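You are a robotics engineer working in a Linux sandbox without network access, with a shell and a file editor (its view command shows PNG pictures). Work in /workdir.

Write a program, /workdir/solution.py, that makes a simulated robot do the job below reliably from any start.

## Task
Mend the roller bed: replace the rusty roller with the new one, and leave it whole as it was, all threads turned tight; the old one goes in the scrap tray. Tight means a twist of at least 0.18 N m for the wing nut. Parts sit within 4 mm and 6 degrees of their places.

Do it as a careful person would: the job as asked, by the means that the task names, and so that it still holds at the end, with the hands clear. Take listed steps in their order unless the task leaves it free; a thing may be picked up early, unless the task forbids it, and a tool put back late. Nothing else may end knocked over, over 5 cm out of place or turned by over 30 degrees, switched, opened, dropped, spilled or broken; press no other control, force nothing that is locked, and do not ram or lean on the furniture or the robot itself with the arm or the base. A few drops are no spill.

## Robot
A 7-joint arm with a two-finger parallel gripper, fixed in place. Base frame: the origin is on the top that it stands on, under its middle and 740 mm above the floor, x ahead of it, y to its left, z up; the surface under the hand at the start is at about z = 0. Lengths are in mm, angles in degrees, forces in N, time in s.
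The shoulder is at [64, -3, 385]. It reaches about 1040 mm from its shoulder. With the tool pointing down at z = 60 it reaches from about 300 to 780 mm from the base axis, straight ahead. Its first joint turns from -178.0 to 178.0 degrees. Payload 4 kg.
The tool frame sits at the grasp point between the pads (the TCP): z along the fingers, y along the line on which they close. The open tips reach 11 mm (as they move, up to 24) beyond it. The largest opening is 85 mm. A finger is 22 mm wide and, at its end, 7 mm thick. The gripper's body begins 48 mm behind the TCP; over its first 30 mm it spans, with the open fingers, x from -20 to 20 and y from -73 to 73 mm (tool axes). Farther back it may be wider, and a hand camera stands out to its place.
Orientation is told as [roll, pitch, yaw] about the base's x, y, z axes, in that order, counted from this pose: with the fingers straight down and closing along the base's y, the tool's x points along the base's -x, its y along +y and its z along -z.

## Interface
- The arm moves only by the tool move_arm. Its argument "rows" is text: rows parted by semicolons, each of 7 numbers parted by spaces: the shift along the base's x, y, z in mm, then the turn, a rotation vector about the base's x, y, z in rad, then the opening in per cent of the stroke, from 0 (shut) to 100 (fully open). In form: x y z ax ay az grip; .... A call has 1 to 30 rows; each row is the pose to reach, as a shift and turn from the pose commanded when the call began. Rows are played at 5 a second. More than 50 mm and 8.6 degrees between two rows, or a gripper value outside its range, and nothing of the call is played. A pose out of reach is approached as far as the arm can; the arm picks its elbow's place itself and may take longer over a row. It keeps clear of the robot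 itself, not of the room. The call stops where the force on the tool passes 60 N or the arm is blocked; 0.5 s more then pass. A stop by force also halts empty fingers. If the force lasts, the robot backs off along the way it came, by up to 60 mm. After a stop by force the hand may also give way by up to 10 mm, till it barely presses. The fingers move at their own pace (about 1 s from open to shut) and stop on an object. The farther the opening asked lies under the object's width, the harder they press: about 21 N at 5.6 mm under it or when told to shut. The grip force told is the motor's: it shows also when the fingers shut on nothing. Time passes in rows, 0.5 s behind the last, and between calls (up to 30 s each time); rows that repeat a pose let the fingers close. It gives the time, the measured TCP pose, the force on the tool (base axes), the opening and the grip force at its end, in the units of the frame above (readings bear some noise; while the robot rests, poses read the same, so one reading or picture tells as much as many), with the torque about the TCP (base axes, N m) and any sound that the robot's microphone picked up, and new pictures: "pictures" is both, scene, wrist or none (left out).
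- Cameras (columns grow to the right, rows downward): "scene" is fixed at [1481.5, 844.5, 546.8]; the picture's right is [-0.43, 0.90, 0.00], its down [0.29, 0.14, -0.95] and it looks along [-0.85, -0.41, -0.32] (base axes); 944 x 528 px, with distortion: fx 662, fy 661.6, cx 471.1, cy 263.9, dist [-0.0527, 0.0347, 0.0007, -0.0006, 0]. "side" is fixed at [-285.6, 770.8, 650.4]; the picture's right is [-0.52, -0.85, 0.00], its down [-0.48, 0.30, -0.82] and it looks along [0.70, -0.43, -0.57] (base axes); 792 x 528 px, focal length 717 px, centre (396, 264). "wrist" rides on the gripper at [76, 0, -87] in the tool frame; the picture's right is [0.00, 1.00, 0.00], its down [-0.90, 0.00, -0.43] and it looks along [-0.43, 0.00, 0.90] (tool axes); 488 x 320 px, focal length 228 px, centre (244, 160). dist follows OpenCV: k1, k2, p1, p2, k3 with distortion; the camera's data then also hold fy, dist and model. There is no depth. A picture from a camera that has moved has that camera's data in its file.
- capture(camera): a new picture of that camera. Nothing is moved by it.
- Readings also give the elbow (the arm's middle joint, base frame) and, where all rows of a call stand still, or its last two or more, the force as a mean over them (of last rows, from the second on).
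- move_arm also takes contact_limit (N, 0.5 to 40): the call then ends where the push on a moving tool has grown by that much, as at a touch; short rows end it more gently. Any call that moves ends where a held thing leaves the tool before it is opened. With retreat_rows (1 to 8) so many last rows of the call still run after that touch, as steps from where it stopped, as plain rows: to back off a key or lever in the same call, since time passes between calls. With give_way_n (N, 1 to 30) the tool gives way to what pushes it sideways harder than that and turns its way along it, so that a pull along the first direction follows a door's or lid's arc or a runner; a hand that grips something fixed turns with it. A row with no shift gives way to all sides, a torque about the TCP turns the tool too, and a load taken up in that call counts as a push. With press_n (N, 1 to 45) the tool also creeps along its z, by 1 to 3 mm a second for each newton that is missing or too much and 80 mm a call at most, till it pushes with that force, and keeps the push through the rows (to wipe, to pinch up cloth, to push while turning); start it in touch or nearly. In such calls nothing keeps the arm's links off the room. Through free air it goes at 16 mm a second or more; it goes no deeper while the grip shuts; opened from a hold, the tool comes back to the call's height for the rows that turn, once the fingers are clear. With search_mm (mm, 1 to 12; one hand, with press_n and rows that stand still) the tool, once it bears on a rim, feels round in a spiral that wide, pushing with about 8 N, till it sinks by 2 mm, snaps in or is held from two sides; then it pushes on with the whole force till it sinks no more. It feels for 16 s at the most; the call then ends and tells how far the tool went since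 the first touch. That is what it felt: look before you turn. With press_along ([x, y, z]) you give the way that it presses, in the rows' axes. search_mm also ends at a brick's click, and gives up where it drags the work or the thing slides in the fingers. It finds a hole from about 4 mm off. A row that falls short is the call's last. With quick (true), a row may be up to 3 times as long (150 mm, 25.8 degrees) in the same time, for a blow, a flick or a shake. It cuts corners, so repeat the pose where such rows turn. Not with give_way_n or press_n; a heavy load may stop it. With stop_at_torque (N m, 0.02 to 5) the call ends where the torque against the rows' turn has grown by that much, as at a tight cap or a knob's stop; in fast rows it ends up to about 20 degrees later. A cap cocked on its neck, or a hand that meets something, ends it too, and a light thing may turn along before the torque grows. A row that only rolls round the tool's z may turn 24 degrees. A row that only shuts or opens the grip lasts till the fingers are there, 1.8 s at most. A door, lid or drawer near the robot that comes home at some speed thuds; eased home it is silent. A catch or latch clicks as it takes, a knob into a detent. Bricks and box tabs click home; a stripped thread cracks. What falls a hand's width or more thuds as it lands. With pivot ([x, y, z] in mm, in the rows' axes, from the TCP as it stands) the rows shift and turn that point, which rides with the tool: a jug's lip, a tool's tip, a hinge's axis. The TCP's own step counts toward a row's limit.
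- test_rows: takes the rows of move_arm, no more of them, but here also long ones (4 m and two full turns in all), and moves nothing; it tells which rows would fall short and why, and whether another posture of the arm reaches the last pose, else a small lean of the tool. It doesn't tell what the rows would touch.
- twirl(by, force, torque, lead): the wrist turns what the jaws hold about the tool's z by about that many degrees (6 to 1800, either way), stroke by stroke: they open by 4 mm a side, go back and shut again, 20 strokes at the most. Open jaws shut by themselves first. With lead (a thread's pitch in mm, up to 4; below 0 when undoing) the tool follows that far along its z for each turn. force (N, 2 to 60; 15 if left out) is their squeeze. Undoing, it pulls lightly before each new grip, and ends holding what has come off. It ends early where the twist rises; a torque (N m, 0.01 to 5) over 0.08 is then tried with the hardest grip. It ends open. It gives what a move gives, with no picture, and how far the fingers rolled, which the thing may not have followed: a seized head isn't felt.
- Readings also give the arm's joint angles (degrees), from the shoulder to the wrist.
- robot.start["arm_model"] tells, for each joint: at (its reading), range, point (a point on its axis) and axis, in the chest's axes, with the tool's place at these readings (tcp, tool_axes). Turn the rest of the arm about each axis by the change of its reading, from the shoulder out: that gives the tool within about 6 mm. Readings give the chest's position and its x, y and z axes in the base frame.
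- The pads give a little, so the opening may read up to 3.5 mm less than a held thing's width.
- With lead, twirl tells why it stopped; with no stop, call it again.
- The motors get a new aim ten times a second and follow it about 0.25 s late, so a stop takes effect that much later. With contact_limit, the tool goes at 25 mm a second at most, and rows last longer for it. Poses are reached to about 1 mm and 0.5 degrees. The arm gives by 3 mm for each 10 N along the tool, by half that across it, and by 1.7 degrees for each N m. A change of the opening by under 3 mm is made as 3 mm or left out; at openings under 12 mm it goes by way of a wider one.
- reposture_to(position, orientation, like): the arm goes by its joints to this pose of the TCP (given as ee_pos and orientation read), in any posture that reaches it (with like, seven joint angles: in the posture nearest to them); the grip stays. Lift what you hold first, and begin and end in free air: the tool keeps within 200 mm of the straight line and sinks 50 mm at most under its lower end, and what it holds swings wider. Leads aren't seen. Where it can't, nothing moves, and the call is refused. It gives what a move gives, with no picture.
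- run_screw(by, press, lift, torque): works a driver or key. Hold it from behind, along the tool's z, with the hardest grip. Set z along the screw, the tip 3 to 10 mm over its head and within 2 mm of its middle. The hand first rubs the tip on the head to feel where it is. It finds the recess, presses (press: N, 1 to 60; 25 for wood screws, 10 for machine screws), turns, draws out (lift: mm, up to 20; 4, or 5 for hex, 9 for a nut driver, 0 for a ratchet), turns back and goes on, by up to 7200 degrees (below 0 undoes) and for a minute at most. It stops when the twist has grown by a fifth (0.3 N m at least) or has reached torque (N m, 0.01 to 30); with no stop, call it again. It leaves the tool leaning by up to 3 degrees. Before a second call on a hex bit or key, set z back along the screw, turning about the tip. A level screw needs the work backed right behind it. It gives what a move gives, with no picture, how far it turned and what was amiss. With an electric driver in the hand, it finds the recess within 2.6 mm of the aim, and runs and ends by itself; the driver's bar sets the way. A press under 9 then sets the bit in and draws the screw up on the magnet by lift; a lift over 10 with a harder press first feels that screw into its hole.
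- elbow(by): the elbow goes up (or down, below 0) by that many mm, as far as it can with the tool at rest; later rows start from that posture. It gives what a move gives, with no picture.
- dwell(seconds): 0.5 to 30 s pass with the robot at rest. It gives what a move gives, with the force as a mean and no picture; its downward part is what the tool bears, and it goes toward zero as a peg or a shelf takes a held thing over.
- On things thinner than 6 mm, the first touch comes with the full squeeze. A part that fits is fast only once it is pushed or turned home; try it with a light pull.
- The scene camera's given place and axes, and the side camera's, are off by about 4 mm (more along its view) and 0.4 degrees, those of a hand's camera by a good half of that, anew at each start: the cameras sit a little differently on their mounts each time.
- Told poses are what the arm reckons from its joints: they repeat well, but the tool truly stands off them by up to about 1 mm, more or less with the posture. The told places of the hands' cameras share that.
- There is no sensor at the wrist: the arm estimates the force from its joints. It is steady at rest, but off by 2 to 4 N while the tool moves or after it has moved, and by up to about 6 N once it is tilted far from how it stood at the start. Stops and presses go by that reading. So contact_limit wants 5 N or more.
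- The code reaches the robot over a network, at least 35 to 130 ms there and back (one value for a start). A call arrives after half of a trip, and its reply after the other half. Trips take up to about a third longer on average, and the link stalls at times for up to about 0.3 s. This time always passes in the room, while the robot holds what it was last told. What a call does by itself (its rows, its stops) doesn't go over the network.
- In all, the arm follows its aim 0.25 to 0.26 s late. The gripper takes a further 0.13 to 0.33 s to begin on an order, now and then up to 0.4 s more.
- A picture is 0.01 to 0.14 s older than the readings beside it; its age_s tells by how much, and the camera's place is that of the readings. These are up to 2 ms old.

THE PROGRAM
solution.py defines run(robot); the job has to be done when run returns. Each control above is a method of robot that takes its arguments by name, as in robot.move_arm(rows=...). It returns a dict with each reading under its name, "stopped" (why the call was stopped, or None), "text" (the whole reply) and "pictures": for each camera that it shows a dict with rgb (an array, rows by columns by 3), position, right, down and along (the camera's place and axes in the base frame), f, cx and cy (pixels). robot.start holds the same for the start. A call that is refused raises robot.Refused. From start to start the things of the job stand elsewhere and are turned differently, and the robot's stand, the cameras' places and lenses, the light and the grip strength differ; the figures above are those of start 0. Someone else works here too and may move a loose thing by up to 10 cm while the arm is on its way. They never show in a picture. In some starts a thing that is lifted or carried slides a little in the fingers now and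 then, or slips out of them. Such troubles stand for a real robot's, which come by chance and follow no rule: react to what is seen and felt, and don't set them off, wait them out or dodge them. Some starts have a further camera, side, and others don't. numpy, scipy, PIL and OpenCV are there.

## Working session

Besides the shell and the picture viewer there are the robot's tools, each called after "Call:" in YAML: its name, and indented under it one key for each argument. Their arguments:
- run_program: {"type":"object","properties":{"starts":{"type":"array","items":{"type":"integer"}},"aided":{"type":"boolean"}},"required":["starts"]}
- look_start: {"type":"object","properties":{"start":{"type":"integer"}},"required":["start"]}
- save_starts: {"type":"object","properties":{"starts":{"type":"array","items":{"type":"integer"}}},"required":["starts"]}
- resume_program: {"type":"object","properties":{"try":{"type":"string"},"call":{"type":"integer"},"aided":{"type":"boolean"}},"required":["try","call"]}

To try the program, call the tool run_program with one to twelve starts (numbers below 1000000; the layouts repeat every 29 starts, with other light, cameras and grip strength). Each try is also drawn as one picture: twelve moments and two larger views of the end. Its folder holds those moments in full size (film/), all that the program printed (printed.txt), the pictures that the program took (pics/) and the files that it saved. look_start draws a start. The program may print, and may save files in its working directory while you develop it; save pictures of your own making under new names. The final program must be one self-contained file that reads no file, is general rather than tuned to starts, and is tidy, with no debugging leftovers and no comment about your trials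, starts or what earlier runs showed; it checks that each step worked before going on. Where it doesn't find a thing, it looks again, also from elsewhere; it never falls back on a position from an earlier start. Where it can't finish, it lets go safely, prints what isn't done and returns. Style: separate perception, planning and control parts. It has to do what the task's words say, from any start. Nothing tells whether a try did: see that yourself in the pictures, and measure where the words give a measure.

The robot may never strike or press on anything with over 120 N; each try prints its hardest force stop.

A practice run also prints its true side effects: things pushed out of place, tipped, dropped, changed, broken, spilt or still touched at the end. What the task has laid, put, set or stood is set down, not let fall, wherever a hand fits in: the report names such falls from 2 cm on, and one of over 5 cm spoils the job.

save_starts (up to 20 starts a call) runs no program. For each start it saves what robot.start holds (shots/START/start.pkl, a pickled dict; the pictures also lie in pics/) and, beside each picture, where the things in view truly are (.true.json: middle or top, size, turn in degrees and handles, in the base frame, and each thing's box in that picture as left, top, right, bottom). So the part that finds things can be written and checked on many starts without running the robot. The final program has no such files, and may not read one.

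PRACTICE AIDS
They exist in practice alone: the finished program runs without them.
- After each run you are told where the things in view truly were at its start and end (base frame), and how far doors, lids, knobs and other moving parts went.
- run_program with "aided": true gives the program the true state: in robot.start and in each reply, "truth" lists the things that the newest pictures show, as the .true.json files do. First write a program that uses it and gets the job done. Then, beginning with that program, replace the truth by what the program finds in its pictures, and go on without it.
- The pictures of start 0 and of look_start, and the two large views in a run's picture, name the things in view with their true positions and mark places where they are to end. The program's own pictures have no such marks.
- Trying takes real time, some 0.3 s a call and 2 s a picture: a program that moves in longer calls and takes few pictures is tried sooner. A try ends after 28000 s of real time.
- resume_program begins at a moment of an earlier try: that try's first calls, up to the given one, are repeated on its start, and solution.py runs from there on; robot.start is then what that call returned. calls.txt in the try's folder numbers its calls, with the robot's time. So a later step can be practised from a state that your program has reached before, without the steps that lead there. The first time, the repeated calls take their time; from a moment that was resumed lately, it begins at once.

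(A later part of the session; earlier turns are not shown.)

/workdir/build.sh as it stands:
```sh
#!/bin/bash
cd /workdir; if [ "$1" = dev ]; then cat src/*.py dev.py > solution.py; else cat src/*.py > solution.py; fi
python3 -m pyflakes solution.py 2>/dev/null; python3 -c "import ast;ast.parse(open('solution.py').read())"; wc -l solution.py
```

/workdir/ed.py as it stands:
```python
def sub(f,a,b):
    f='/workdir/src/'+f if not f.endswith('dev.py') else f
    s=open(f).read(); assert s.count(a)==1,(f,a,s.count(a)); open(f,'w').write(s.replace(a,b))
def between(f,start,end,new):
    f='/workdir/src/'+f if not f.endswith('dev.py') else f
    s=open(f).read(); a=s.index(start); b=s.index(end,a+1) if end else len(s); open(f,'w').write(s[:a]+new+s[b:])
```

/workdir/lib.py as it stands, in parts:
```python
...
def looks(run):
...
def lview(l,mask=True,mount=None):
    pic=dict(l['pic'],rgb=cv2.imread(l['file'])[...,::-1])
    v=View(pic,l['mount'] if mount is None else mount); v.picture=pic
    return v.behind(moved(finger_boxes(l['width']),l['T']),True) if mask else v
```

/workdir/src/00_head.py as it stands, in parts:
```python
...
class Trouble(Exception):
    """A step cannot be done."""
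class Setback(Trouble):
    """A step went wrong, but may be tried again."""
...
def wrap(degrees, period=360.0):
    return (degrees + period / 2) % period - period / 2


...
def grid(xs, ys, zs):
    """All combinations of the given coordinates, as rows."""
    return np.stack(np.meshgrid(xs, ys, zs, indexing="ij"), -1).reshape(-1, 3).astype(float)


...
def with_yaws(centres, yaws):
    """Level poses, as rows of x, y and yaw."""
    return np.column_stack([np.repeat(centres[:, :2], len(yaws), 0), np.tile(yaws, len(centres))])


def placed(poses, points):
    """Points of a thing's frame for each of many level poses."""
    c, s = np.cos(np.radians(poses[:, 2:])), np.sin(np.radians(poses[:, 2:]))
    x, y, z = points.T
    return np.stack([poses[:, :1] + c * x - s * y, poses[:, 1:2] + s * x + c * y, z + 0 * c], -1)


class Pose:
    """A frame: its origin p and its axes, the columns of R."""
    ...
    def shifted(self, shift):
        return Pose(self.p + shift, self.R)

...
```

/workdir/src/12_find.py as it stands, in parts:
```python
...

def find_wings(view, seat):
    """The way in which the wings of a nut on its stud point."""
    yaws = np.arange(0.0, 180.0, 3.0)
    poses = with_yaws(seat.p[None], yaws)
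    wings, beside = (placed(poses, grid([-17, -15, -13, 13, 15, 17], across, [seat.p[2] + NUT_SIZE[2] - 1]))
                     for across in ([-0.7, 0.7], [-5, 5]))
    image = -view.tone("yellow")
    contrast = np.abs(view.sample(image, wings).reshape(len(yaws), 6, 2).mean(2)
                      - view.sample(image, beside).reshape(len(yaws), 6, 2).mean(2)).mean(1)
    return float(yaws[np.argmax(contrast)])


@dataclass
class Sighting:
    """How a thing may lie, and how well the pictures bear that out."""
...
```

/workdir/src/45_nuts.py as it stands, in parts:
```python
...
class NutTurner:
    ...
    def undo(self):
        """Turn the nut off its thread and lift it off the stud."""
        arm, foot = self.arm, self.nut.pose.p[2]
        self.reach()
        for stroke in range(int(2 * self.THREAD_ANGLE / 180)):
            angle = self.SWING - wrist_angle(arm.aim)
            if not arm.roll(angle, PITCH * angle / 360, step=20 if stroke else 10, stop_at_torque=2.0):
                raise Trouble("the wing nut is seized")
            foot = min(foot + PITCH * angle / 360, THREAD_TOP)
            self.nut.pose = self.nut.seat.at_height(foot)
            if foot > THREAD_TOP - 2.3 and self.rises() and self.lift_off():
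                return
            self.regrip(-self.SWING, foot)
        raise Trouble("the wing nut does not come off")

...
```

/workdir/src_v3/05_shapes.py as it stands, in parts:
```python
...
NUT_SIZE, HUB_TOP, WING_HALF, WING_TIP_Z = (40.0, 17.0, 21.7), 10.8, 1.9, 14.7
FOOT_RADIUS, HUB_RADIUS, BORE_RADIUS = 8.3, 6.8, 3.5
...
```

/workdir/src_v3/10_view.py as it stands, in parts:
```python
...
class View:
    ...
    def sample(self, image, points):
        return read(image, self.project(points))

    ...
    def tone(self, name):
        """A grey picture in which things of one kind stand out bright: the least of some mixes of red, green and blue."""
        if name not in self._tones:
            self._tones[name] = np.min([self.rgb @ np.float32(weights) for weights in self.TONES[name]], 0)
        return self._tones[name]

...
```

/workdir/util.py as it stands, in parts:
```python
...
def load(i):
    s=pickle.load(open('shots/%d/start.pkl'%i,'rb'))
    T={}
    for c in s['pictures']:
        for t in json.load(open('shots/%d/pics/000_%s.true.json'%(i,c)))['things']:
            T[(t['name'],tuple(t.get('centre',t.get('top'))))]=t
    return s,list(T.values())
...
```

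```bash
cd /workdir && cat > t43.py <<'E'
from lib import *
D=pickle.load(open('v/wings.pkl','rb'))
def fw(view, seat, mix, side=4.5, x=(-17, -15.5, -14, -12, -10, 10, 12, 14, 15.5, 17), cap=9):
    yaws = np.arange(0.0, 180.0, 3.0); x=np.array(x,float)
    rim = np.column_stack([x, 0 * x, seat.p[2] + np.interp(np.abs(x), (6.5, 13.8), (11, NUT_SIZE[2]))])
    img = view.rgb @ np.float32(mix)
    left, on, right = (view.sample(img, placed(with_yaws(seat.p[None], yaws), rim + (0, across, 0))) for across in (-side, 0, side))
    s = np.clip(on-np.maximum(left, right),0,cap).mean(1)
    return yaws, s
R={}
for x in D:
    l=x['l']; l['T']=Pose(*l['tool']); v=lview(l); seat=Pose(x['seat'])
    Y=(-.5,-.5,1); S=(-.6,.3,1)
    F={}
    for side in (3.5,4,4.5):
        for cap in (.1,.2,9):
            F['y',side,cap]=fw(v,seat,Y,side,cap=cap)[1]; F['s',side,cap]=fw(v,seat,S,side,cap=cap)[1]
            F['ys',side,cap]=F['y',side,cap]+F['s',side,cap]
            F['m',side,cap]=fw(v,seat,(-.55,-.2,1),side,cap=cap)[1]
    yaws = np.arange(0.0, 180.0, 3.0)
    for name,s in F.items():
        e=wrap(yaws-x['yaw'],180)
        R.setdefault(name,[]).append((e[np.argmax(s)], s[np.abs(e)>20].max()/(1e-6+s[np.abs(e)<=20].max())))
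for k,r in R.items():
    r=np.array(r); print(k,'err',np.sort(np.abs(r[:,0]))[::-1][:4].round(),'ratio',np.sort(r[:,1])[::-1][:8].round(2), 'med',np.median(np.abs(r[:,0])))
E
python3 t43.py
```

```text
('y', 3.5, 0.1) err [8. 7. 5. 4.] ratio [0.78 0.74 0.66 0.64 0.64 0.64 0.63 0.63] med 0.0
('s', 3.5, 0.1) err [75. 18. 15.  7.] ratio [1.02 0.97 0.95 0.87 0.84 0.84 0.84 0.82] med 3.0
('ys', 3.5, 0.1) err [7. 6. 5. 5.] ratio [0.79 0.74 0.7  0.67 0.67 0.65 0.64 0.63] med 0.0
('m', 3.5, 0.1) err [7. 6. 6. 6.] ratio [0.85 0.79 0.79 0.78 0.68 0.67 0.66 0.65] med 3.0
('y', 3.5, 0.2) err [8. 7. 5. 4.] ratio [0.78 0.74 0.59 0.58 0.55 0.53 0.52 0.51] med 0.0
('s', 3.5, 0.2) err [18. 18.  7.  6.] ratio [0.99 0.93 0.91 0.89 0.84 0.78 0.76 0.74] med 3.0
('ys', 3.5, 0.2) err [7. 6. 5. 5.] ratio [0.63 0.6  0.58 0.56 0.53 0.53 0.52 0.51] med 0.0
('m', 3.5, 0.2) err [7. 7. 6. 5.] ratio [0.94 0.92 0.78 0.66 0.65 0.62 0.62 0.61] med 0.0
('y', 3.5, 9) err [8. 7. 5. 5.] ratio [0.78 0.74 0.59 0.58 0.55 0.53 0.51 0.51] med 0.0
('s', 3.5, 9) err [58. 34. 30. 29.] ratio [2.36 1.77 1.23 1.21 0.84 0.84 0.84 0.81] med 0.0
('ys', 3.5, 9) err [30. 29. 15.  7.] ratio [1.34 1.1  0.75 0.72 0.63 0.59 0.58 0.58] med 0.0
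('m', 3.5, 9) err [33.  7.  7.  5.] ratio [1.   0.88 0.78 0.65 0.62 0.6  0.56 0.55] med 0.0
('y', 4, 0.1) err [8. 8. 7. 4.] ratio [0.88 0.78 0.74 0.66 0.65 0.64 0.63 0.63] med 0.0
('s', 4, 0.1) err [75. 12.  9.  9.] ratio [1.   0.97 0.96 0.9  0.88 0.87 0.83 0.83] med 3.0
('ys', 4, 0.1) err [7. 6. 6. 6.] ratio [0.8  0.79 0.78 0.74 0.71 0.71 0.68 0.68] med 2.0
('m', 4, 0.1) err [7. 7. 7. 6.] ratio [0.87 0.79 0.78 0.76 0.76 0.75 0.73 0.71] med 3.0
('y', 4, 0.2) err [8. 8. 7. 4.] ratio [0.88 0.74 0.74 0.66 0.66 0.64 0.59 0.56] med 0.0
('s', 4, 0.2) err [12. 12.  7.  7.] ratio [0.99 0.97 0.9  0.89 0.82 0.76 0.74 0.73] med 3.0
('ys', 4, 0.2) err [6. 6. 6. 5.] ratio [0.69 0.66 0.62 0.61 0.6  0.58 0.57 0.57] med 0.0
('m', 4, 0.2) err [8. 7. 6. 6.] ratio [0.9  0.88 0.74 0.71 0.69 0.66 0.62 0.61] med 3.0
('y', 4, 9) err [8. 8. 7. 4.] ratio [0.88 0.74 0.74 0.66 0.66 0.64 0.59 0.56] med 0.0
('s', 4, 9) err [58. 34. 30. 29.] ratio [1.8  1.6  1.14 1.12 0.81 0.77 0.76 0.76] med 1.0
('ys', 4, 9) err [30. 29.  8.  7.] ratio [1.1  1.02 0.71 0.66 0.66 0.63 0.6  0.57] med 0.0
('m', 4, 9) err [8. 7. 6. 6.] ratio [0.9  0.86 0.74 0.71 0.66 0.61 0.56 0.54] med 0.0
('y', 4.5, 0.1) err [8. 8. 7. 6.] ratio [0.9  0.9  0.87 0.79 0.77 0.68 0.68 0.67] med 1.5
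('s', 4.5, 0.1) err [77. 12. 12. 10.] ratio [1.01 1.   0.96 0.9  0.9  0.88 0.88 0.87] med 6.0
('ys', 4.5, 0.1) err [9. 8. 7. 6.] ratio [0.85 0.82 0.79 0.78 0.77 0.73 0.69 0.68] med 3.0
('m', 4.5, 0.1) err [9. 9. 8. 7.] ratio [0.92 0.88 0.82 0.8  0.79 0.78 0.73 0.71] med 4.0
('y', 4.5, 0.2) err [8. 8. 7. 6.] ratio [0.91 0.9  0.79 0.78 0.77 0.73 0.66 0.55] med 0.0
('s', 4.5, 0.2) err [12. 12.  9.  9.] ratio [0.97 0.95 0.85 0.84 0.84 0.8  0.8  0.79] med 5.0
('ys', 4.5, 0.2) err [6. 6. 6. 6.] ratio [0.81 0.79 0.78 0.73 0.63 0.59 0.57 0.57] med 2.0
('m', 4.5, 0.2) err [10.  8.  7.  7.] ratio [0.88 0.86 0.85 0.82 0.7  0.7  0.68 0.64] med 3.0
('y', 4.5, 9) err [8. 8. 7. 6.] ratio [0.91 0.9  0.79 0.78 0.77 0.73 0.66 0.55] med 0.0
('s', 4.5, 9) err [58. 34. 30. 29.] ratio [1.73 1.46 1.08 1.04 0.88 0.81 0.8  0.79] med 3.0
('ys', 4.5, 9) err [30.  8.  6.  6.] ratio [1.07 0.93 0.78 0.75 0.75 0.66 0.64 0.6 ] med 1.0
('m', 4.5, 9) err [10.  8.  8.  6.] ratio [0.88 0.87 0.82 0.77 0.7  0.7  0.57 0.56] med 1.0
```

```bash
cd /workdir && cat > /tmp/e.py <<'E'
from ed import *
between('12_find.py','def find_wings(view, seat):','@dataclass\nclass Sighting','''def find_wings(view, seat):
    """The way in which the wings of a nut on its stud point: their upper rims show as lines of steel."""
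    yaws, contrast = np.arange(0.0, 180.0, 3.0), 0.0
    rims = grid(np.r_[np.linspace(-17, -10, 5), np.linspace(10, 17, 5)], [0], [seat.p[2]])
    rims[:, 2] += np.interp(np.abs(rims[:, 0]), (HUB_RADIUS, 13.8), (HUB_TOP, NUT_SIZE[2]))
    lines = [placed(with_yaws(seat.p[None], yaws), rims + (0, across, 0)) for across in (-3.5, 0, 3.5)]
    for image in (view.tone("steel"), -view.tone("yellow")):
        left, middle, right = (view.sample(image, points) for points in lines)
        contrast += np.clip(middle - np.maximum(left, right), 0, 0.2).mean(1)
    return float(yaws[np.argmax(contrast)])


''')
sub('45_nuts.py','''                raise Trouble("the wing nut is seized")
''','''                raise Trouble("the wing nut is seized") if abs(arm.twist) > 1 else Setback("the wing nut slips in the fingers")
''')
E
cat ed.py; PYTHONPATH=. python3 /tmp/e.py; grep -n -A14 "def find_wings" src/12_find.py; cat > t43b.py <<'E'
from lib import *
D=pickle.load(open('v/wings.pkl','rb')); E=[]
for x in D:
    l=x['l']; l['T']=Pose(*l['tool']); v=lview(l); seat=Pose(x['seat'])
    E.append([wrap(find_wings(v,seat.shifted(s))-x['yaw'],180) for s in ((0,0,0),(1,0,0),(0,-1,0),(0,0,3),(0,0,-4))])
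print(np.sort(np.abs(E),0)[::-1][:5].round())
E
python3 t43b.py
```

```text
def sub(f,a,b):
    f='/workdir/src/'+f if not f.endswith('dev.py') else f
    s=open(f).read(); assert s.count(a)==1,(f,a,s.count(a)); open(f,'w').write(s.replace(a,b))
def between(f,start,end,new):
    f='/workdir/src/'+f if not f.endswith('dev.py') else f
    s=open(f).read(); a=s.index(start); b=s.index(end,a+1) if end else len(s); open(f,'w').write(s[:a]+new+s[b:])
64:def find_wings(view, seat):
65-    """The way in which the wings of a nut on its stud point: their upper rims show as lines of steel."""
66-    yaws, contrast = np.arange(0.0, 180.0, 3.0), 0.0
67-    rims = grid(np.r_[np.linspace(-17, -10, 5), np.linspace(10, 17, 5)], [0], [seat.p[2]])
68-    rims[:, 2] += np.interp(np.abs(rims[:, 0]), (HUB_RADIUS, 13.8), (HUB_TOP, NUT_SIZE[2]))
69-    lines = [placed(with_yaws(seat.p[None], yaws), rims + (0, across, 0)) for across in (-3.5, 0, 3.5)]
70-    for image in (view.tone("steel"), -view.tone("yellow")):
71-        left, middle, right = (view.sample(image, points) for points in lines)
72-        contrast += np.clip(middle - np.maximum(left, right), 0, 0.2).mean(1)
73-    return float(yaws[np.argmax(contrast)])
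74-
75-
76-@dataclass
77-class Sighting:
78-    """How a thing may lie, and how well the pictures bear that out."""
[[ 7.  9. 15. 13. 13.]
 [ 7.  7.  8. 12. 13.]
 [ 6.  7.  7. 12. 13.]
 [ 5.  7.  7. 11. 12.]
 [ 4.  6.  6. 11. 11.]]
```

```bash
cd /workdir && grep -h -A1 "see_again rusty" runs/0[34]*/log.txt | grep -v "see_again\|^--" | awk '{print $2}' | cut -c1-6 | sort | uniq -c; grep -l "locate rusty" runs/0[34]*/log.txt; grep -l "locate scrap" runs/0[34]*/log.txt; cat > t44.py <<'E'
from lib import *
ims=[]
for run,n in (('045_start107',272),('045_start113',275),('045_start113',258)):
    L=looks(run); l=L[n]; v=lview(l)
    im=cv2.resize(cv2.imread(l['file']),None,fx=1.3,fy=1.3)
    t=v.tone('rust'); t=cv2.resize(np.clip(t*255*2+60,0,255).astype(np.uint8),None,fx=1.3,fy=1.3)
    ims.append(np.vstack([im,cv2.cvtColor(t,cv2.COLOR_GRAY2BGR)]))
cv2.imwrite('v/a.png',np.hstack(ims))
E
python3 t44.py
```

```text
      5 Lost('
      1 q0.58
      1 q0.88
      1 q0.89
      1 q0.91
      2 q0.92
      1 q0.95
     10 q0.97
      1 q0.98
      5 q0.99
      9 q1.00
runs/030_start20/log.txt
runs/033_start26/log.txt
runs/038_start43/log.txt
runs/045_start107/log.txt
runs/045_start113/log.txt
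runs/045_start113/log.txt
```

View /workdir/v/a.png

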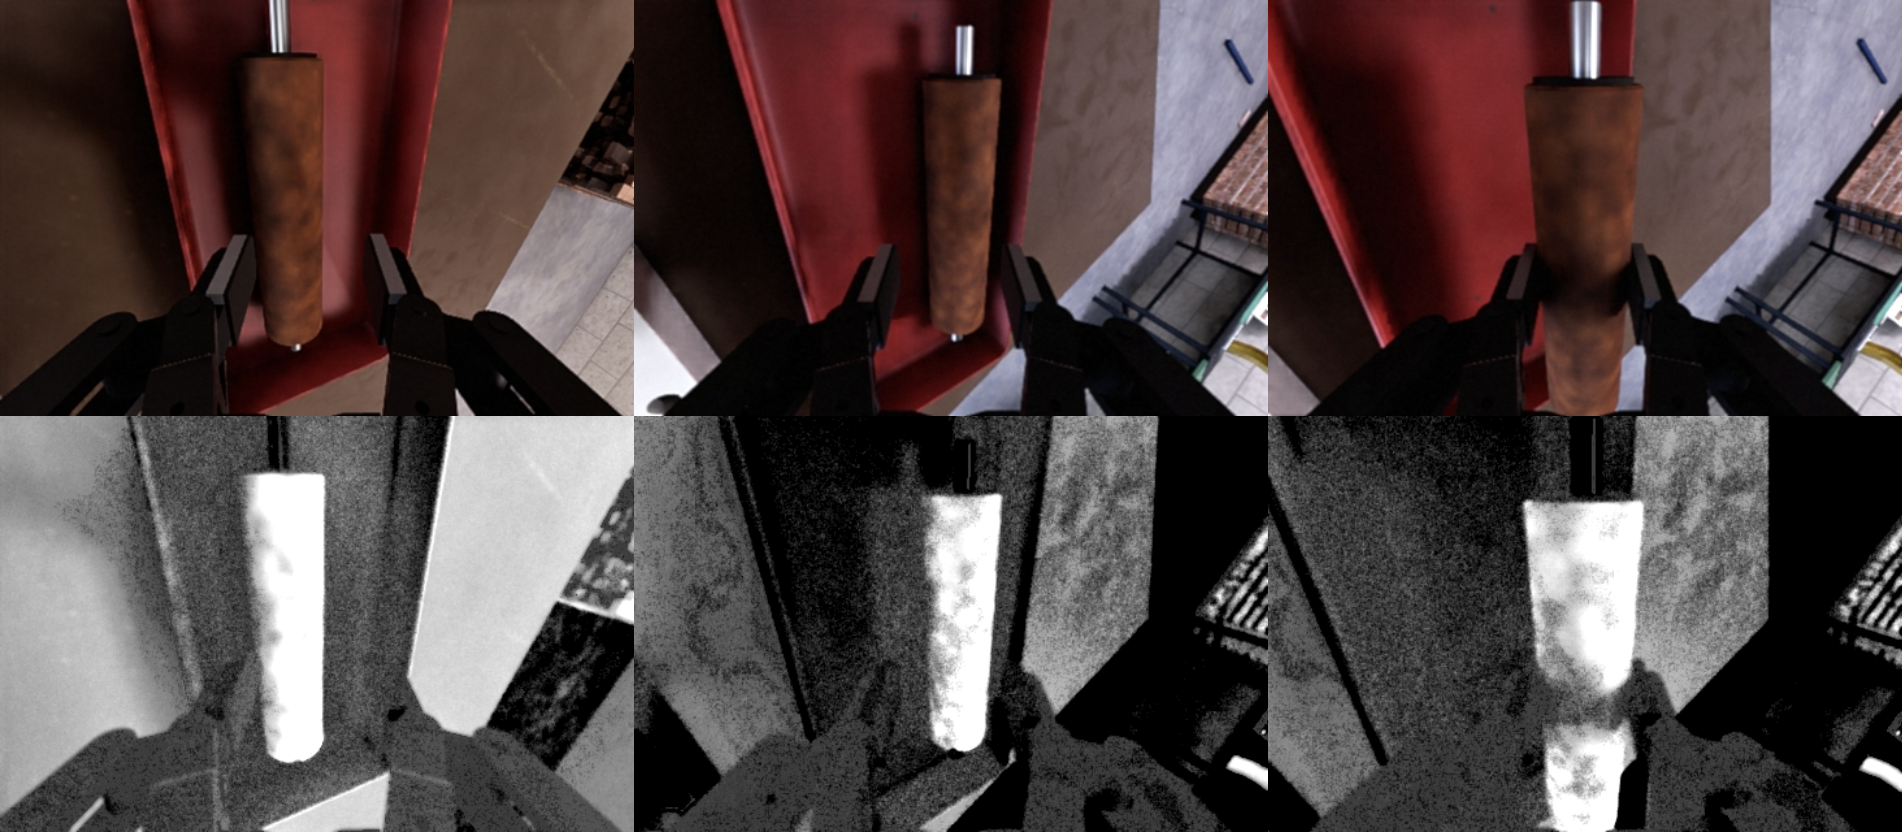

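```bash
cd /workdir && ./build.sh dev
```

```text
2394 solution.py
```

Call:
run_program:
  starts: [110,118,119,120,121,122,123,124,125,126]
  aided: true

```text
start 110: the program ran to its end; ended at 1039 s after 593 calls; force stops 0; side effects: none; picture: runs/047_start110/film.png
truly, at the start (base frame, mm): roller middle [300.0, -201.0, 47.0], turned -45.0 degrees; roller middle [345.0, -246.0, 47.0], turned -45.0 degrees; new roller middle [304.0, -85.0, 19.0], turned 141.0 degrees; roller middle [436.0, -337.0, 47.0], turned -45.0 degrees; side guide middle [301.0, -336.0, 68.0], turned -45.0 degrees; side guide middle [435.0, -202.0, 68.0], turned -45.0 degrees; gauge bridge middle [368.0, -269.0, 97.0], turned -45.0 degrees; wing nut middle [301.0, -336.0, 123.0], turned -45.0 degrees; wing nut middle [435.0, -202.0, 123.0], turned -45.0 degrees; rusty roller middle [390.0, -291.0, 47.0], turned -45.0 degrees; bed scrap top [715.0, -489.0, 4.0], turned -70.0 degrees; leaflet middle [603.0, -63.0, 133.0], turned -47.0 degrees
truly, at the end (base frame, mm): roller middle [300.0, -201.0, 47.0], turned -45.0 degrees; roller middle [345.0, -246.0, 47.0], turned -45.0 degrees; new roller middle [391.0, -291.0, 47.0], turned -45.0 degrees; roller middle [436.0, -337.0, 47.0], turned -45.0 degrees; side guide middle [301.0, -335.0, 68.0], turned -45.0 degrees; side guide middle [435.0, -201.0, 68.0], turned -45.0 degrees; gauge bridge middle [368.0, -268.0, 97.0], turned -45.0 degrees; wing nut middle [301.0, -336.0, 123.0], turned 150.0 degrees; wing nut middle [435.0, -202.0, 123.0], turned -167.0 degrees; rusty roller middle [716.0, -490.0, 23.0], turned 110.0 degrees; bed scrap top [715.0, -489.0, 4.0], turned -70.0 degrees; leaflet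 middle [603.0, -63.0, 133.0], turned -47.0 degrees
The roller bed is mended.
back #490; locate wing nut #491; back #591 calls 594 t 1038.7

start 118: the program ran to its end; ended at 1106 s after 622 calls; force stops 0; side effects: none; picture: runs/047_start118/film.png
truly, at the start (base frame, mm): roller middle [655.0, -188.0, 47.0], turned 135.0 degrees; roller middle [610.0, -143.0, 47.0], turned 135.0 degrees; new roller middle [737.0, -298.0, 27.0], turned 135.0 degrees; roller middle [519.0, -52.0, 47.0], turned 135.0 degrees; side guide middle [654.0, -53.0, 68.0], turned 135.0 degrees; side guide middle [520.0, -187.0, 68.0], turned 135.0 degrees; gauge bridge middle [587.0, -120.0, 97.0], turned 135.0 degrees; wing nut middle [654.0, -53.0, 123.0], turned 135.0 degrees; wing nut middle [520.0, -187.0, 123.0], turned 135.0 degrees; rusty roller middle [564.0, -97.0, 47.0], turned 135.0 degrees; bed scrap top [323.0, 165.0, 4.0], turned 134.0 degrees; leaflet middle [327.0, -231.0, 133.0], turned 142.0 degrees
truly, at the end (base frame, mm): roller middle [655.0, -188.0, 47.0], turned 135.0 degrees; roller middle [610.0, -143.0, 47.0], turned 135.0 degrees; new roller middle [565.0, -97.0, 47.0], turned -45.0 degrees; roller middle [519.0, -52.0, 47.0], turned 135.0 degrees; side guide middle [655.0, -53.0, 68.0], turned 135.0 degrees; side guide middle [520.0, -187.0, 68.0], turned 135.0 degrees; gauge bridge middle [587.0, -119.0, 97.0], turned 135.0 degrees; wing nut middle [654.0, -53.0, 123.0], turned -142.0 degrees; wing nut middle [520.0, -187.0, 123.0], turned -161.0 degrees; rusty roller middle [322.0, 167.0, 23.0], turned 134.0 degrees; bed scrap top [323.0, 165.0, 4.0], turned 134.0 degrees; leaflet middle [324.0, -231.0, 133.0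], turned 142.0 degrees
The roller bed is mended.
DROP side guide i #223 z162; back #223; locate side guide #225; stand_up side guide #234; back #250; stand_up side guide #259; locate side guide #285; back #620 calls 623 t 1105.9

start 119: the program ran to its end; ended at 930 s after 515 calls; force stops 0; side effects: none; picture: runs/047_start119/film.png
truly, at the start (base frame, mm): roller middle [342.0, 300.0, 47.0], turned 45.0 degrees; roller middle [387.0, 345.0, 47.0], turned 45.0 degrees; new roller middle [232.0, 217.0, 27.0], turned 45.0 degrees; roller middle [478.0, 436.0, 47.0], turned 45.0 degrees; side guide middle [477.0, 301.0, 68.0], turned 45.0 degrees; side guide middle [343.0, 435.0, 68.0], turned 45.0 degrees; gauge bridge middle [410.0, 368.0, 97.0], turned 45.0 degrees; wing nut middle [477.0, 301.0, 123.0], turned 45.0 degrees; wing nut middle [343.0, 435.0, 123.0], turned 45.0 degrees; rusty roller middle [433.0, 390.0, 47.0], turned 45.0 degrees; bed scrap top [597.0, 575.0, 4.0], turned 33.0 degrees
truly, at the end (base frame, mm): roller middle [342.0, 300.0, 47.0], turned 45.0 degrees; roller middle [387.0, 345.0, 47.0], turned 45.0 degrees; new roller middle [434.0, 390.0, 47.0], turned 45.0 degrees; roller middle [478.0, 436.0, 47.0], turned 45.0 degrees; side guide middle [478.0, 301.0, 68.0], turned 45.0 degrees; side guide middle [343.0, 436.0, 68.0], turned 45.0 degrees; gauge bridge middle [410.0, 368.0, 97.0], turned 45.0 degrees; wing nut middle [477.0, 301.0, 123.0], turned -119.0 degrees; wing nut middle [343.0, 435.0, 123.0], turned 106.0 degrees; rusty roller middle [597.0, 575.0, 23.0], turned 33.0 degrees; bed scrap top [597.0, 575.0, 4.0], turned 33.0 degrees; leaflet middle [252.0, 656.0, 133.0], turned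 44.0 degrees; scrap tray middle [597.0, 575.0, 20.0], turned 33.0 degrees
The roller bed is mended.
back #513 calls 516 t 930.3

start 120: the program ran to its end; ended at 952 s after 538 calls; force stops 0; side effects: none; picture: runs/047_start120/film.png
truly, at the start (base frame, mm): roller middle [546.0, 380.0, 47.0], turned 180.0 degrees; roller middle [482.0, 380.0, 47.0], turned 180.0 degrees; new roller middle [683.0, 360.0, 27.0], turned 180.0 degrees; roller middle [354.0, 380.0, 47.0], turned 180.0 degrees; side guide middle [450.0, 475.0, 68.0], turned -180.0 degrees; side guide middle [450.0, 285.0, 68.0], turned -180.0 degrees; gauge bridge middle [450.0, 380.0, 97.0], turned -180.0 degrees; wing nut middle [450.0, 475.0, 123.0], turned -180.0 degrees; wing nut middle [450.0, 285.0, 123.0], turned -180.0 degrees; rusty roller middle [418.0, 380.0, 47.0], turned 180.0 degrees; bed scrap top [130.0, 292.0, 4.0], turned 151.0 degrees; scrap tray middle [130.0, 292.0, 20.0], turned 151.0 degrees
truly, at the end (base frame, mm): roller middle [546.0, 380.0, 47.0], turned 180.0 degrees; roller middle [482.0, 380.0, 47.0], turned 180.0 degrees; new roller middle [418.0, 381.0, 47.0], turned 180.0 degrees; roller middle [354.0, 380.0, 47.0], turned 180.0 degrees; side guide middle [451.0, 476.0, 68.0], turned 180.0 degrees; side guide middle [451.0, 285.0, 68.0], turned 180.0 degrees; gauge bridge middle [450.0, 380.0, 97.0], turned 180.0 degrees; wing nut middle [450.0, 475.0, 123.0], turned -88.0 degrees; wing nut middle [450.0, 285.0, 123.0], turned -103.0 degrees; rusty roller middle [123.0, 315.0, 23.0], turned 151.0 degrees; bed scrap top [130.0, 292.0, 4.0], turned 151.0 degrees; scrap tray middle [130.0, 292.0, 20.0], turned 151.0 degrees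; leaflet middle [533.0, 64.0, 133.0], turned -177.0 degrees
The roller bed is mended.
back #536 calls 539 t 952.1

start 121: the program ran to its end; ended at 965 s after 538 calls; force stops 0; side effects: none; picture: runs/047_start121/film.png
truly, at the start (base frame, mm): roller middle [271.0, 371.0, 47.0], turned 45.0 degrees; roller middle [317.0, 416.0, 47.0], turned 45.0 degrees; new roller middle [161.0, 288.0, 27.0], turned 45.0 degrees; roller middle [407.0, 506.0, 47.0], turned 45.0 degrees; side guide middle [407.0, 371.0, 68.0], turned 45.0 degrees; side guide middle [272.0, 506.0, 68.0], turned 45.0 degrees; gauge bridge middle [339.0, 438.0, 97.0], turned 45.0 degrees; wing nut middle [407.0, 371.0, 123.0], turned 45.0 degrees; wing nut middle [272.0, 506.0, 123.0], turned 45.0 degrees; rusty roller middle [362.0, 461.0, 47.0], turned 45.0 degrees; bed scrap top [498.0, 649.0, 4.0], turned 44.0 degrees; leaflet middle [142.0, 677.0, 133.0], turned 52.0 degrees
truly, at the end (base frame, mm): roller middle [271.0, 371.0, 47.0], turned 45.0 degrees; roller middle [317.0, 416.0, 47.0], turned 45.0 degrees; new roller middle [363.0, 461.0, 47.0], turned 45.0 degrees; roller middle [407.0, 506.0, 47.0], turned 45.0 degrees; side guide middle [407.0, 372.0, 68.0], turned 45.0 degrees; side guide middle [272.0, 506.0, 68.0], turned 45.0 degrees; gauge bridge middle [339.0, 437.0, 97.0], turned 45.0 degrees; wing nut middle [407.0, 371.0, 123.0], turned -89.0 degrees; wing nut middle [272.0, 506.0, 123.0], turned 95.0 degrees; rusty roller middle [500.0, 650.0, 23.0], turned 44.0 degrees; bed scrap top [498.0, 649.0, 4.0], turned 44.0 degrees; leaflet middle [142.0, 677.0, 133.0], turned 52.0 degrees; scrap tray middle [498.0, 649.0, 20.0],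 turned 44.0 degrees
The roller bed is mended.
back #536 calls 539 t 964.7

start 122: the program ran to its end; ended at 1067 s after 593 calls; force stops 0; side effects: none; picture: runs/047_start122/film.png
truly, at the start (base frame, mm): roller middle [236.0, 335.0, 47.0], turned 45.0 degrees; roller middle [281.0, 380.0, 47.0], turned 45.0 degrees; new roller middle [126.0, 253.0, 27.0], turned 45.0 degrees; roller middle [372.0, 471.0, 47.0], turned 45.0 degrees; side guide middle [371.0, 336.0, 68.0], turned 45.0 degrees; side guide middle [237.0, 470.0, 68.0], turned 45.0 degrees; gauge bridge middle [304.0, 403.0, 97.0], turned 45.0 degrees; wing nut middle [371.0, 336.0, 123.0], turned 45.0 degrees; wing nut middle [237.0, 470.0, 123.0], turned 45.0 degrees; rusty roller middle [327.0, 426.0, 47.0], turned 45.0 degrees; bed scrap top [436.0, 699.0, 4.0], turned 33.0 degrees
truly, at the end (base frame, mm): roller middle [236.0, 335.0, 47.0], turned 45.0 degrees; roller middle [281.0, 380.0, 47.0], turned 45.0 degrees; new roller middle [326.0, 425.0, 47.0], turned 45.0 degrees; roller middle [372.0, 471.0, 47.0], turned 45.0 degrees; side guide middle [371.0, 337.0, 68.0], turned 45.0 degrees; side guide middle [237.0, 471.0, 68.0], turned 45.0 degrees; gauge bridge middle [303.0, 403.0, 97.0], turned 45.0 degrees; wing nut middle [371.0, 336.0, 123.0], turned -74.0 degrees; wing nut middle [237.0, 470.0, 123.0], turned 114.0 degrees; rusty roller middle [435.0, 699.0, 23.0], turned 33.0 degrees; bed scrap top [436.0, 699.0, 4.0], turned 33.0 degrees; leaflet middle [-7.0, 624.0, 133.0], turned 48.0 degrees; scrap tray middle [436.0, 699.0, 20.0], turned 33.0 degrees
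The roller bed is mended.
DROP bridge is no #201 z157; back #201; locate bridge #203; DROP wing nut is  #382 z55; back #382; locate wing nut #384; DROP wing nut is  #494 z58; back #494; locate wing nut #496; back #591 calls 594 t 1067.3

start 123: the program ran to its end; ended at 956 s after 519 calls; force stops 0; side effects: none; picture: runs/047_start123/film.png
truly, at the start (base frame, mm): roller middle [655.0, -117.0, 47.0], turned 135.0 degrees; roller middle [610.0, -72.0, 47.0], turned 135.0 degrees; new roller middle [737.0, -228.0, 27.0], turned 135.0 degrees; roller middle [519.0, 19.0, 47.0], turned 135.0 degrees; side guide middle [654.0, 18.0, 68.0], turned 135.0 degrees; side guide middle [520.0, -116.0, 68.0], turned 135.0 degrees; gauge bridge middle [587.0, -49.0, 97.0], turned 135.0 degrees; wing nut middle [654.0, 18.0, 123.0], turned 135.0 degrees; wing nut middle [520.0, -116.0, 123.0], turned 135.0 degrees; rusty roller middle [564.0, -27.0, 47.0], turned 135.0 degrees; bed scrap top [317.0, 143.0, 4.0], turned 144.0 degrees; leaflet middle [293.0, -245.0, 133.0], turned 138.0 degrees
truly, at the end (base frame, mm): roller middle [655.0, -117.0, 47.0], turned 135.0 degrees; roller middle [610.0, -72.0, 47.0], turned 135.0 degrees; new roller middle [565.0, -25.0, 47.0], turned 135.0 degrees; roller middle [519.0, 19.0, 47.0], turned 135.0 degrees; side guide middle [654.0, 18.0, 68.0], turned 135.0 degrees; side guide middle [520.0, -117.0, 68.0], turned 135.0 degrees; gauge bridge middle [587.0, -49.0, 97.0], turned 135.0 degrees; wing nut middle [654.0, 18.0, 123.0], turned -143.0 degrees; wing nut middle [520.0, -116.0, 123.0], turned -148.0 degrees; rusty roller middle [317.0, 142.0, 23.0], turned 145.0 degrees; bed scrap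 top [317.0, 143.0, 4.0], turned 144.0 degrees; leaflet middle [293.0, -245.0, 133.0], turned 138.0 degrees; scrap tray middle [317.0, 143.0, 20.0], turned 144.0 degrees
The roller bed is mended.
back #517 calls 520 t 955.5

start 124: the program ran to its end; ended at 998 s after 596 calls; force stops 0; side effects: none; picture: runs/047_start124/film.png
truly, at the start (base frame, mm): roller middle [165.0, 264.0, 47.0], turned 45.0 degrees; roller middle [211.0, 310.0, 47.0], turned 45.0 degrees; new roller middle [75.0, 460.0, 19.0], turned -48.0 degrees; roller middle [301.0, 400.0, 47.0], turned 45.0 degrees; side guide middle [300.0, 265.0, 68.0], turned 45.0 degrees; side guide middle [166.0, 400.0, 68.0], turned 45.0 degrees; gauge bridge middle [233.0, 332.0, 97.0], turned 45.0 degrees; wing nut middle [300.0, 265.0, 123.0], turned 45.0 degrees; wing nut middle [166.0, 400.0, 123.0], turned 45.0 degrees; rusty roller middle [256.0, 355.0, 47.0], turned 45.0 degrees; bed scrap top [399.0, 701.0, 4.0], turned 11.0 degrees; leaflet middle [-12.0, 605.0, 133.0], turned 41.0 degrees
truly, at the end (base frame, mm): roller middle [165.0, 264.0, 47.0], turned 45.0 degrees; roller middle [211.0, 310.0, 47.0], turned 45.0 degrees; new roller middle [255.0, 355.0, 47.0], turned 45.0 degrees; roller middle [301.0, 400.0, 47.0], turned 45.0 degrees; side guide middle [301.0, 266.0, 68.0], turned 45.0 degrees; side guide middle [167.0, 399.0, 68.0], turned 45.0 degrees; gauge bridge middle [233.0, 334.0, 97.0], turned 45.0 degrees; wing nut middle [300.0, 265.0, 123.0], turned 94.0 degrees; wing nut middle [166.0, 400.0, 123.0], turned 113.0 degrees; rusty roller middle [391.0, 701.0, 23.0], turned 11.0 degrees; bed scrap top [399.0, 701.0, 4.0], turned 11.0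 degrees; leaflet middle [-12.0, 605.0, 133.0], turned 41.0 degrees
The roller bed is mended.
DROP side guide i #339 z122; back #339; locate side guide #341; back #594 calls 597 t 998.0

start 125: the program ran to its end; ended at 954 s after 536 calls; force stops 0; side effects: none; picture: runs/047_start125/film.png
truly, at the start (base frame, mm): roller middle [454.0, -80.0, 47.0], turned 0.0 degrees; roller middle [518.0, -80.0, 47.0], turned 0.0 degrees; new roller middle [477.0, 92.0, 19.0], turned -106.0 degrees; roller middle [646.0, -80.0, 47.0], turned 0.0 degrees; side guide middle [550.0, -175.0, 68.0], turned 0.0 degrees; side guide middle [550.0, 15.0, 68.0], turned 0.0 degrees; gauge bridge middle [550.0, -80.0, 97.0], turned 0.0 degrees; wing nut middle [550.0, -175.0, 123.0], turned 0.0 degrees; wing nut middle [550.0, 15.0, 123.0], turned 0.0 degrees; rusty roller middle [582.0, -80.0, 47.0], turned 0.0 degrees; bed scrap top [934.0, 35.0, 4.0], turned 18.0 degrees
truly, at the end (base frame, mm): roller middle [454.0, -80.0, 47.0], turned 0.0 degrees; roller middle [518.0, -80.0, 47.0], turned 0.0 degrees; new roller middle [582.0, -81.0, 47.0], turned 180.0 degrees; roller middle [646.0, -80.0, 47.0], turned 0.0 degrees; side guide middle [551.0, -175.0, 68.0], turned 0.0 degrees; side guide middle [551.0, 15.0, 68.0], turned 0.0 degrees; gauge bridge middle [551.0, -80.0, 97.0], turned 0.0 degrees; wing nut middle [550.0, -175.0, 123.0], turned -171.0 degrees; wing nut middle [550.0, 15.0, 123.0], turned -49.0 degrees; rusty roller middle [970.0, 48.0, 23.0], turned 18.0 degrees; bed scrap top [934.0, 35.0, 4.0], turned 18.0 degrees; leaflet middle [601.0, 289.0, 133.0], turned 3.0 degrees
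The roller bed is mended.
back #261; locate rusty roller #262; back #534 calls 537 t 954.0

start 126: the program ran to its end; ended at 989 s after 537 calls; force stops 0; side effects: none; picture: runs/047_start126/film.png
truly, at the start (base frame, mm): roller middle [726.0, -188.0, 47.0], turned 135.0 degrees; roller middle [680.0, -143.0, 47.0], turned 135.0 degrees; new roller middle [808.0, -298.0, 27.0], turned 135.0 degrees; roller middle [590.0, -52.0, 47.0], turned 135.0 degrees; side guide middle [725.0, -53.0, 68.0], turned 135.0 degrees; side guide middle [591.0, -187.0, 68.0], turned 135.0 degrees; gauge bridge middle [658.0, -120.0, 97.0], turned 135.0 degrees; wing nut middle [725.0, -53.0, 123.0], turned 135.0 degrees; wing nut middle [591.0, -187.0, 123.0], turned 135.0 degrees; rusty roller middle [635.0, -97.0, 47.0], turned 135.0 degrees; bed scrap top [299.0, 85.0, 4.0], turned 143.0 degrees; leaflet middle [442.0, -287.0, 133.0], turned 142.0 degrees; scrap tray middle [299.0, 85.0, 20.0], turned 143.0 degrees
truly, at the end (base frame, mm): roller middle [726.0, -188.0, 47.0], turned 135.0 degrees; roller middle [680.0, -143.0, 47.0], turned 135.0 degrees; new roller middle [636.0, -96.0, 47.0], turned -45.0 degrees; roller middle [590.0, -52.0, 47.0], turned 135.0 degrees; side guide middle [726.0, -53.0, 68.0], turned 135.0 degrees; side guide middle [591.0, -188.0, 68.0], turned 135.0 degrees; gauge bridge middle [659.0, -120.0, 97.0], turned 135.0 degrees; wing nut middle [725.0, -53.0, 123.0], turned -138.0 degrees; wing nut middle [591.0, -187.0, 123.0], turned -157.0 degrees; rusty roller middle [299.0, 86.0, 23.0], turned 143.0 degrees; bed scrap top [299.0, 85.0, 4.0], turned 143.0 degrees; leaflet middle [442.0, -287.0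, 133.0], turned 142.0 degrees
The roller bed is mended.
back #535 calls 538 t 988.5
```

```bash
cd /workdir; awk '/#215/{f=1} f' runs/047_start118/log.txt | head -62 | cut -c1-190; sed -n 1,13p runs/047_start118/log.txt | cut -c1-150
```

```text
> survey  #0
  = [ 586.8 -120.2    0.1][  0.   0. 135.] mount [ 0.2  0.7  1.  -0.2  0.2 -0. ]
    wing nut [654.  -53.1 112.1][  0.   0. 135.] -> [738.8 -72.2   0. ][   0.    0. -135.]
    wing nut [ 519.6 -187.4  112.1][  0.   0. 135.] -> [ 562.8 -400.2    0. ][ 0.  0. 75.]
    side guide [654.  -53.1  54.1][  0.   0. 135.] -> [402.8  79.8   0. ][   0.    0. -135.]
    side guide [ 519.6 -187.4   54.1][  0.   0. 135.] -> [ 602.8 -464.2    0. ][ 0.  0. 75.]
    bridge [ 586.8 -120.2   82.1][   0.    0. -135.] -> [426.8  15.8   0. ][   0.    0. -135.]
    rusty roller [564.2 -97.6  47.1][   0.    0. -135.] -> None
    leaflet [ 386.6 -155.4    0.3][  0.   0. 142.] -> None
    scrap tray [323.5 164.7   0.2][ 0.  0. 44.] -> None
    new roller [ 738.3 -299.5   26. ][-0.   0.3 44.9] -> None
    roller rest [ 738.3 -299.5    0. ][-0.   0.3 44.9] -> None
> remove wing nut #19
```

```bash
cd /workdir && n=$(grep -n "locate side guide #225" runs/047_start118/log.txt | cut -d: -f1); sed -n "$((n-14)),$((n+48))p" runs/047_start118/log.txt | cut -c1-170
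```

```text
    inspect #211 True q0.90 [-17.2   0.5  31.1][  -1.     0.2 -179.9] ERR [-0.1 -0.8  1. ] yaw -0.1 tilt 0
    > let_go  #211
> remove side guide #213
  > take side guide #213
    still_there #216 True q0.00 [ 519.6 -187.4   54.1][  0.   0. 135.] ERR [-0.4 -0.4  0.1] yaw -0.0 tilt 0
    still_there #218 True q0.00 [ 519.6 -187.4   54.1][  0.   0. 135.] ERR [-0.4 -0.4  0.1] yaw -0.0 tilt 0
    inspect #220 True q0.88 [ 1.   0.3 29.3][  -0.3   -0.5 -179.9] ERR [-0.1 -0.7  0.7] yaw -0.1 tilt 0
    > lift  #220
      inspect #222 True q0.95 [ 0.5  0.8 29.7][  -0.    -0.5 -179.9] ERR [-0.5 -0.8  0.4] yaw -0.1 tilt 0
  > park  #222
    #223 t427 [ 608.5 -429.   161.9] F [1.6, 0.7, 0.7] Tz -0.05 w 0.0 stopped in row 12: the held thing left the tool; the commanded pose is now the measured one 
    ! Lost('the side guide is not where it should be')
  ! Lost('the side guide is not where it should be')
> back_off  #223
> locate side guide #225
  = TOPPLED [ 541.6 -386.9   28.1][ -1.4 -10.3  85.5] ERR [-0.8 -0.  -0.1] yaw 0.5 tilt 87
> stand_up side guide #234
  > take side guide #234
    still_there #238 True q1.00 [ 542.1 -386.9   28.6][ -1.4 -10.3  85.3] ERR [-0.4 -0.   0.4] yaw 0.3 tilt 87
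    still_there #241 True q1.00 [ 541.9 -386.9   28.6][ -1.4 -10.3  85.4] ERR [-0.5  0.   0.4] yaw 0.4 tilt 87
    inspect #243 False q0.00 [ 6.9 -0.2 40.4][  15.8   -0.1 -179.2] ERR [-0.5  0.   0.4] yaw 0.4 tilt 87
    > lift  #243
      inspect #245 False q0.00 [ 6.9 -0.2 40.4][  15.8   -0.1 -179.2] ERR [0.2 0.2 0.4] yaw 0.4 tilt 87
  SHORT #250 [ 485.7 -388.6  328.8][167.6  16.8 -82.5] t: 482.2 | ee_pos: [485.7, -388.6, 328.8] | orientation: [12.4, -16.8, 97.5] | force: [1.7, -0.7, -0.1] | wrist_tor
  ! Blocked('the hand did not get through')
> back_off  #250
  SHORT #251 [ 480.2 -384.   353.4][168.6  15.8 -82.2] t: 483.9 | ee_pos: [480.2, -384.0, 353.4] | orientation: [11.4, -15.8, 97.8] | force: [1.3, -0.6, -0.6] | wrist_tor
> park  #251
  inspect #254 False q0.00 [ 6.9 -0.2 40.4][  15.8   -0.1 -179.2] ERR [-0.3 -0.1  0.2] yaw -0.1 tilt 89
  #256 t496 [ 603.4 -463.9   41.7] F [1.4, 0.0, 0.1] Tz 0.01 w 28.1 stopped in row 2: the force on the tool changed by as much as was asked; the commanded pose now lies o
  inspect #257 False q0.00 [ 6.9 -0.2 40.4][  15.8   -0.1 -179.2] ERR [-0.  -0.1  0.7] yaw -0.1 tilt 89
  > let_go  #257
> stand_up side guide #259
  > take side guide #259
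    still_there #263 True q1.00 [ 603.1 -464.3    0.5][   0.     0.  -105.2] ERR [ 0.1 -0.3  0.5] yaw -0.2 tilt 90
    still_there #266 True q1.00 [ 603.  -464.3    0.8][   0.     0.  -105.1] ERR [-0.  -0.3  0.8] yaw -0.1 tilt 90
    inspect #268 False q0.00 [ 0.4  0.2 40.6][-0.1 -0.  -0. ] ERR [-1.  -0.3  0.8] yaw -0.1 tilt 90
    > lift  #268
      inspect #270 False q0.00 [ 0.4  0.2 40.6][-0.1 -0.  -0. ] ERR [-0.2 -0.4  0.5] yaw -0.1 tilt 90
  > locate side guide #285
    =  [ 452.5 -554.7    0.3][  0.    0.  -35.3] ERR [-0.5 -0.7  0.3] yaw -0.3 tilt 0
> remove side guide #300
  > take side guide #300
    still_there #304 True q1.00 [ 452.9 -555.4    0.5][  0.    0.  -35.3] ERR [-0.1 -1.4  0.5] yaw -0.3 tilt 0
    still_there #307 True q1.00 [ 452.5 -555.2    0.4][  0.    0.  -35.2] ERR [-0.5 -1.2  0.4] yaw -0.2 tilt 0
    inspect #309 True q1.00 [-0.7  0.5 30.5][-0.1  0.2 -0.1] ERR [-0.3 -0.9  0.1] yaw -0.3 tilt 0
    > lift  #309
      inspect #311 True q1.00 [-0.6  0.5 30.6][-0.1  0.2 -0. ] ERR [-0.3 -0.8 -0.4] yaw -0.2 tilt 0
  > park  #311
    inspect #315 True q1.00 [-1.2 -0.3 30.8][-0.1 -0.1  0. ] ERR [-0.7 -0.1 -0.1] yaw 0.3 tilt 0
    inspect #318 True q1.00 [-0.8  0.1 30.3][-0.1 -0.2 -0.1] ERR [-0.6  0.4  0.3] yaw 0.2 tilt 0
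    > let_go  #318
> remove side guide #320
  > take side guide #320
    still_there #323 True q0.00 [654.  -53.1  54.1][  0.   0. 135.] ERR [ 0.  -0.1  0.1] yaw -0.0 tilt 0
    still_there #325 True q0.00 [654.  -53.1  54.1][  0.   0. 135.] ERR [ 0.  -0.1  0.1] yaw -0.0 tilt 0
    inspect #327 True q0.87 [ 0.3  0.4 29.5][  0.9  -0.1 179.9] ERR [ 0.1 -0.8  0.5] yaw 0.0 tilt 0
    > lift  #327
      inspect #329 True q0.98 [ 0.   0.5 30.1][  0.1  -0.1 179.9] ERR [-0.4 -1.2  0.2] yaw 0.0 tilt 0
  > park  #329
    inspect #336 True q1.00 [ 0.1  0.4 29.4][ -0.3  -0.1 179.9] ERR [ 0.2 -0.2  0.4] yaw -0.2 tilt 0
    #338 t627 [403.   79.7  30.1] F [1.5, 0.5, 0.2] Tz 0.04 w 23.9 stopped in row 2: the force on the tool changed by as much as was asked; the commanded pose now lies on
    inspect #339 True q1.00 [-0.3  0.1 29.3][ -0.   -0.1 179.9] ERR [-0.1 -0.5  0.8] yaw 0.1 tilt 0
```

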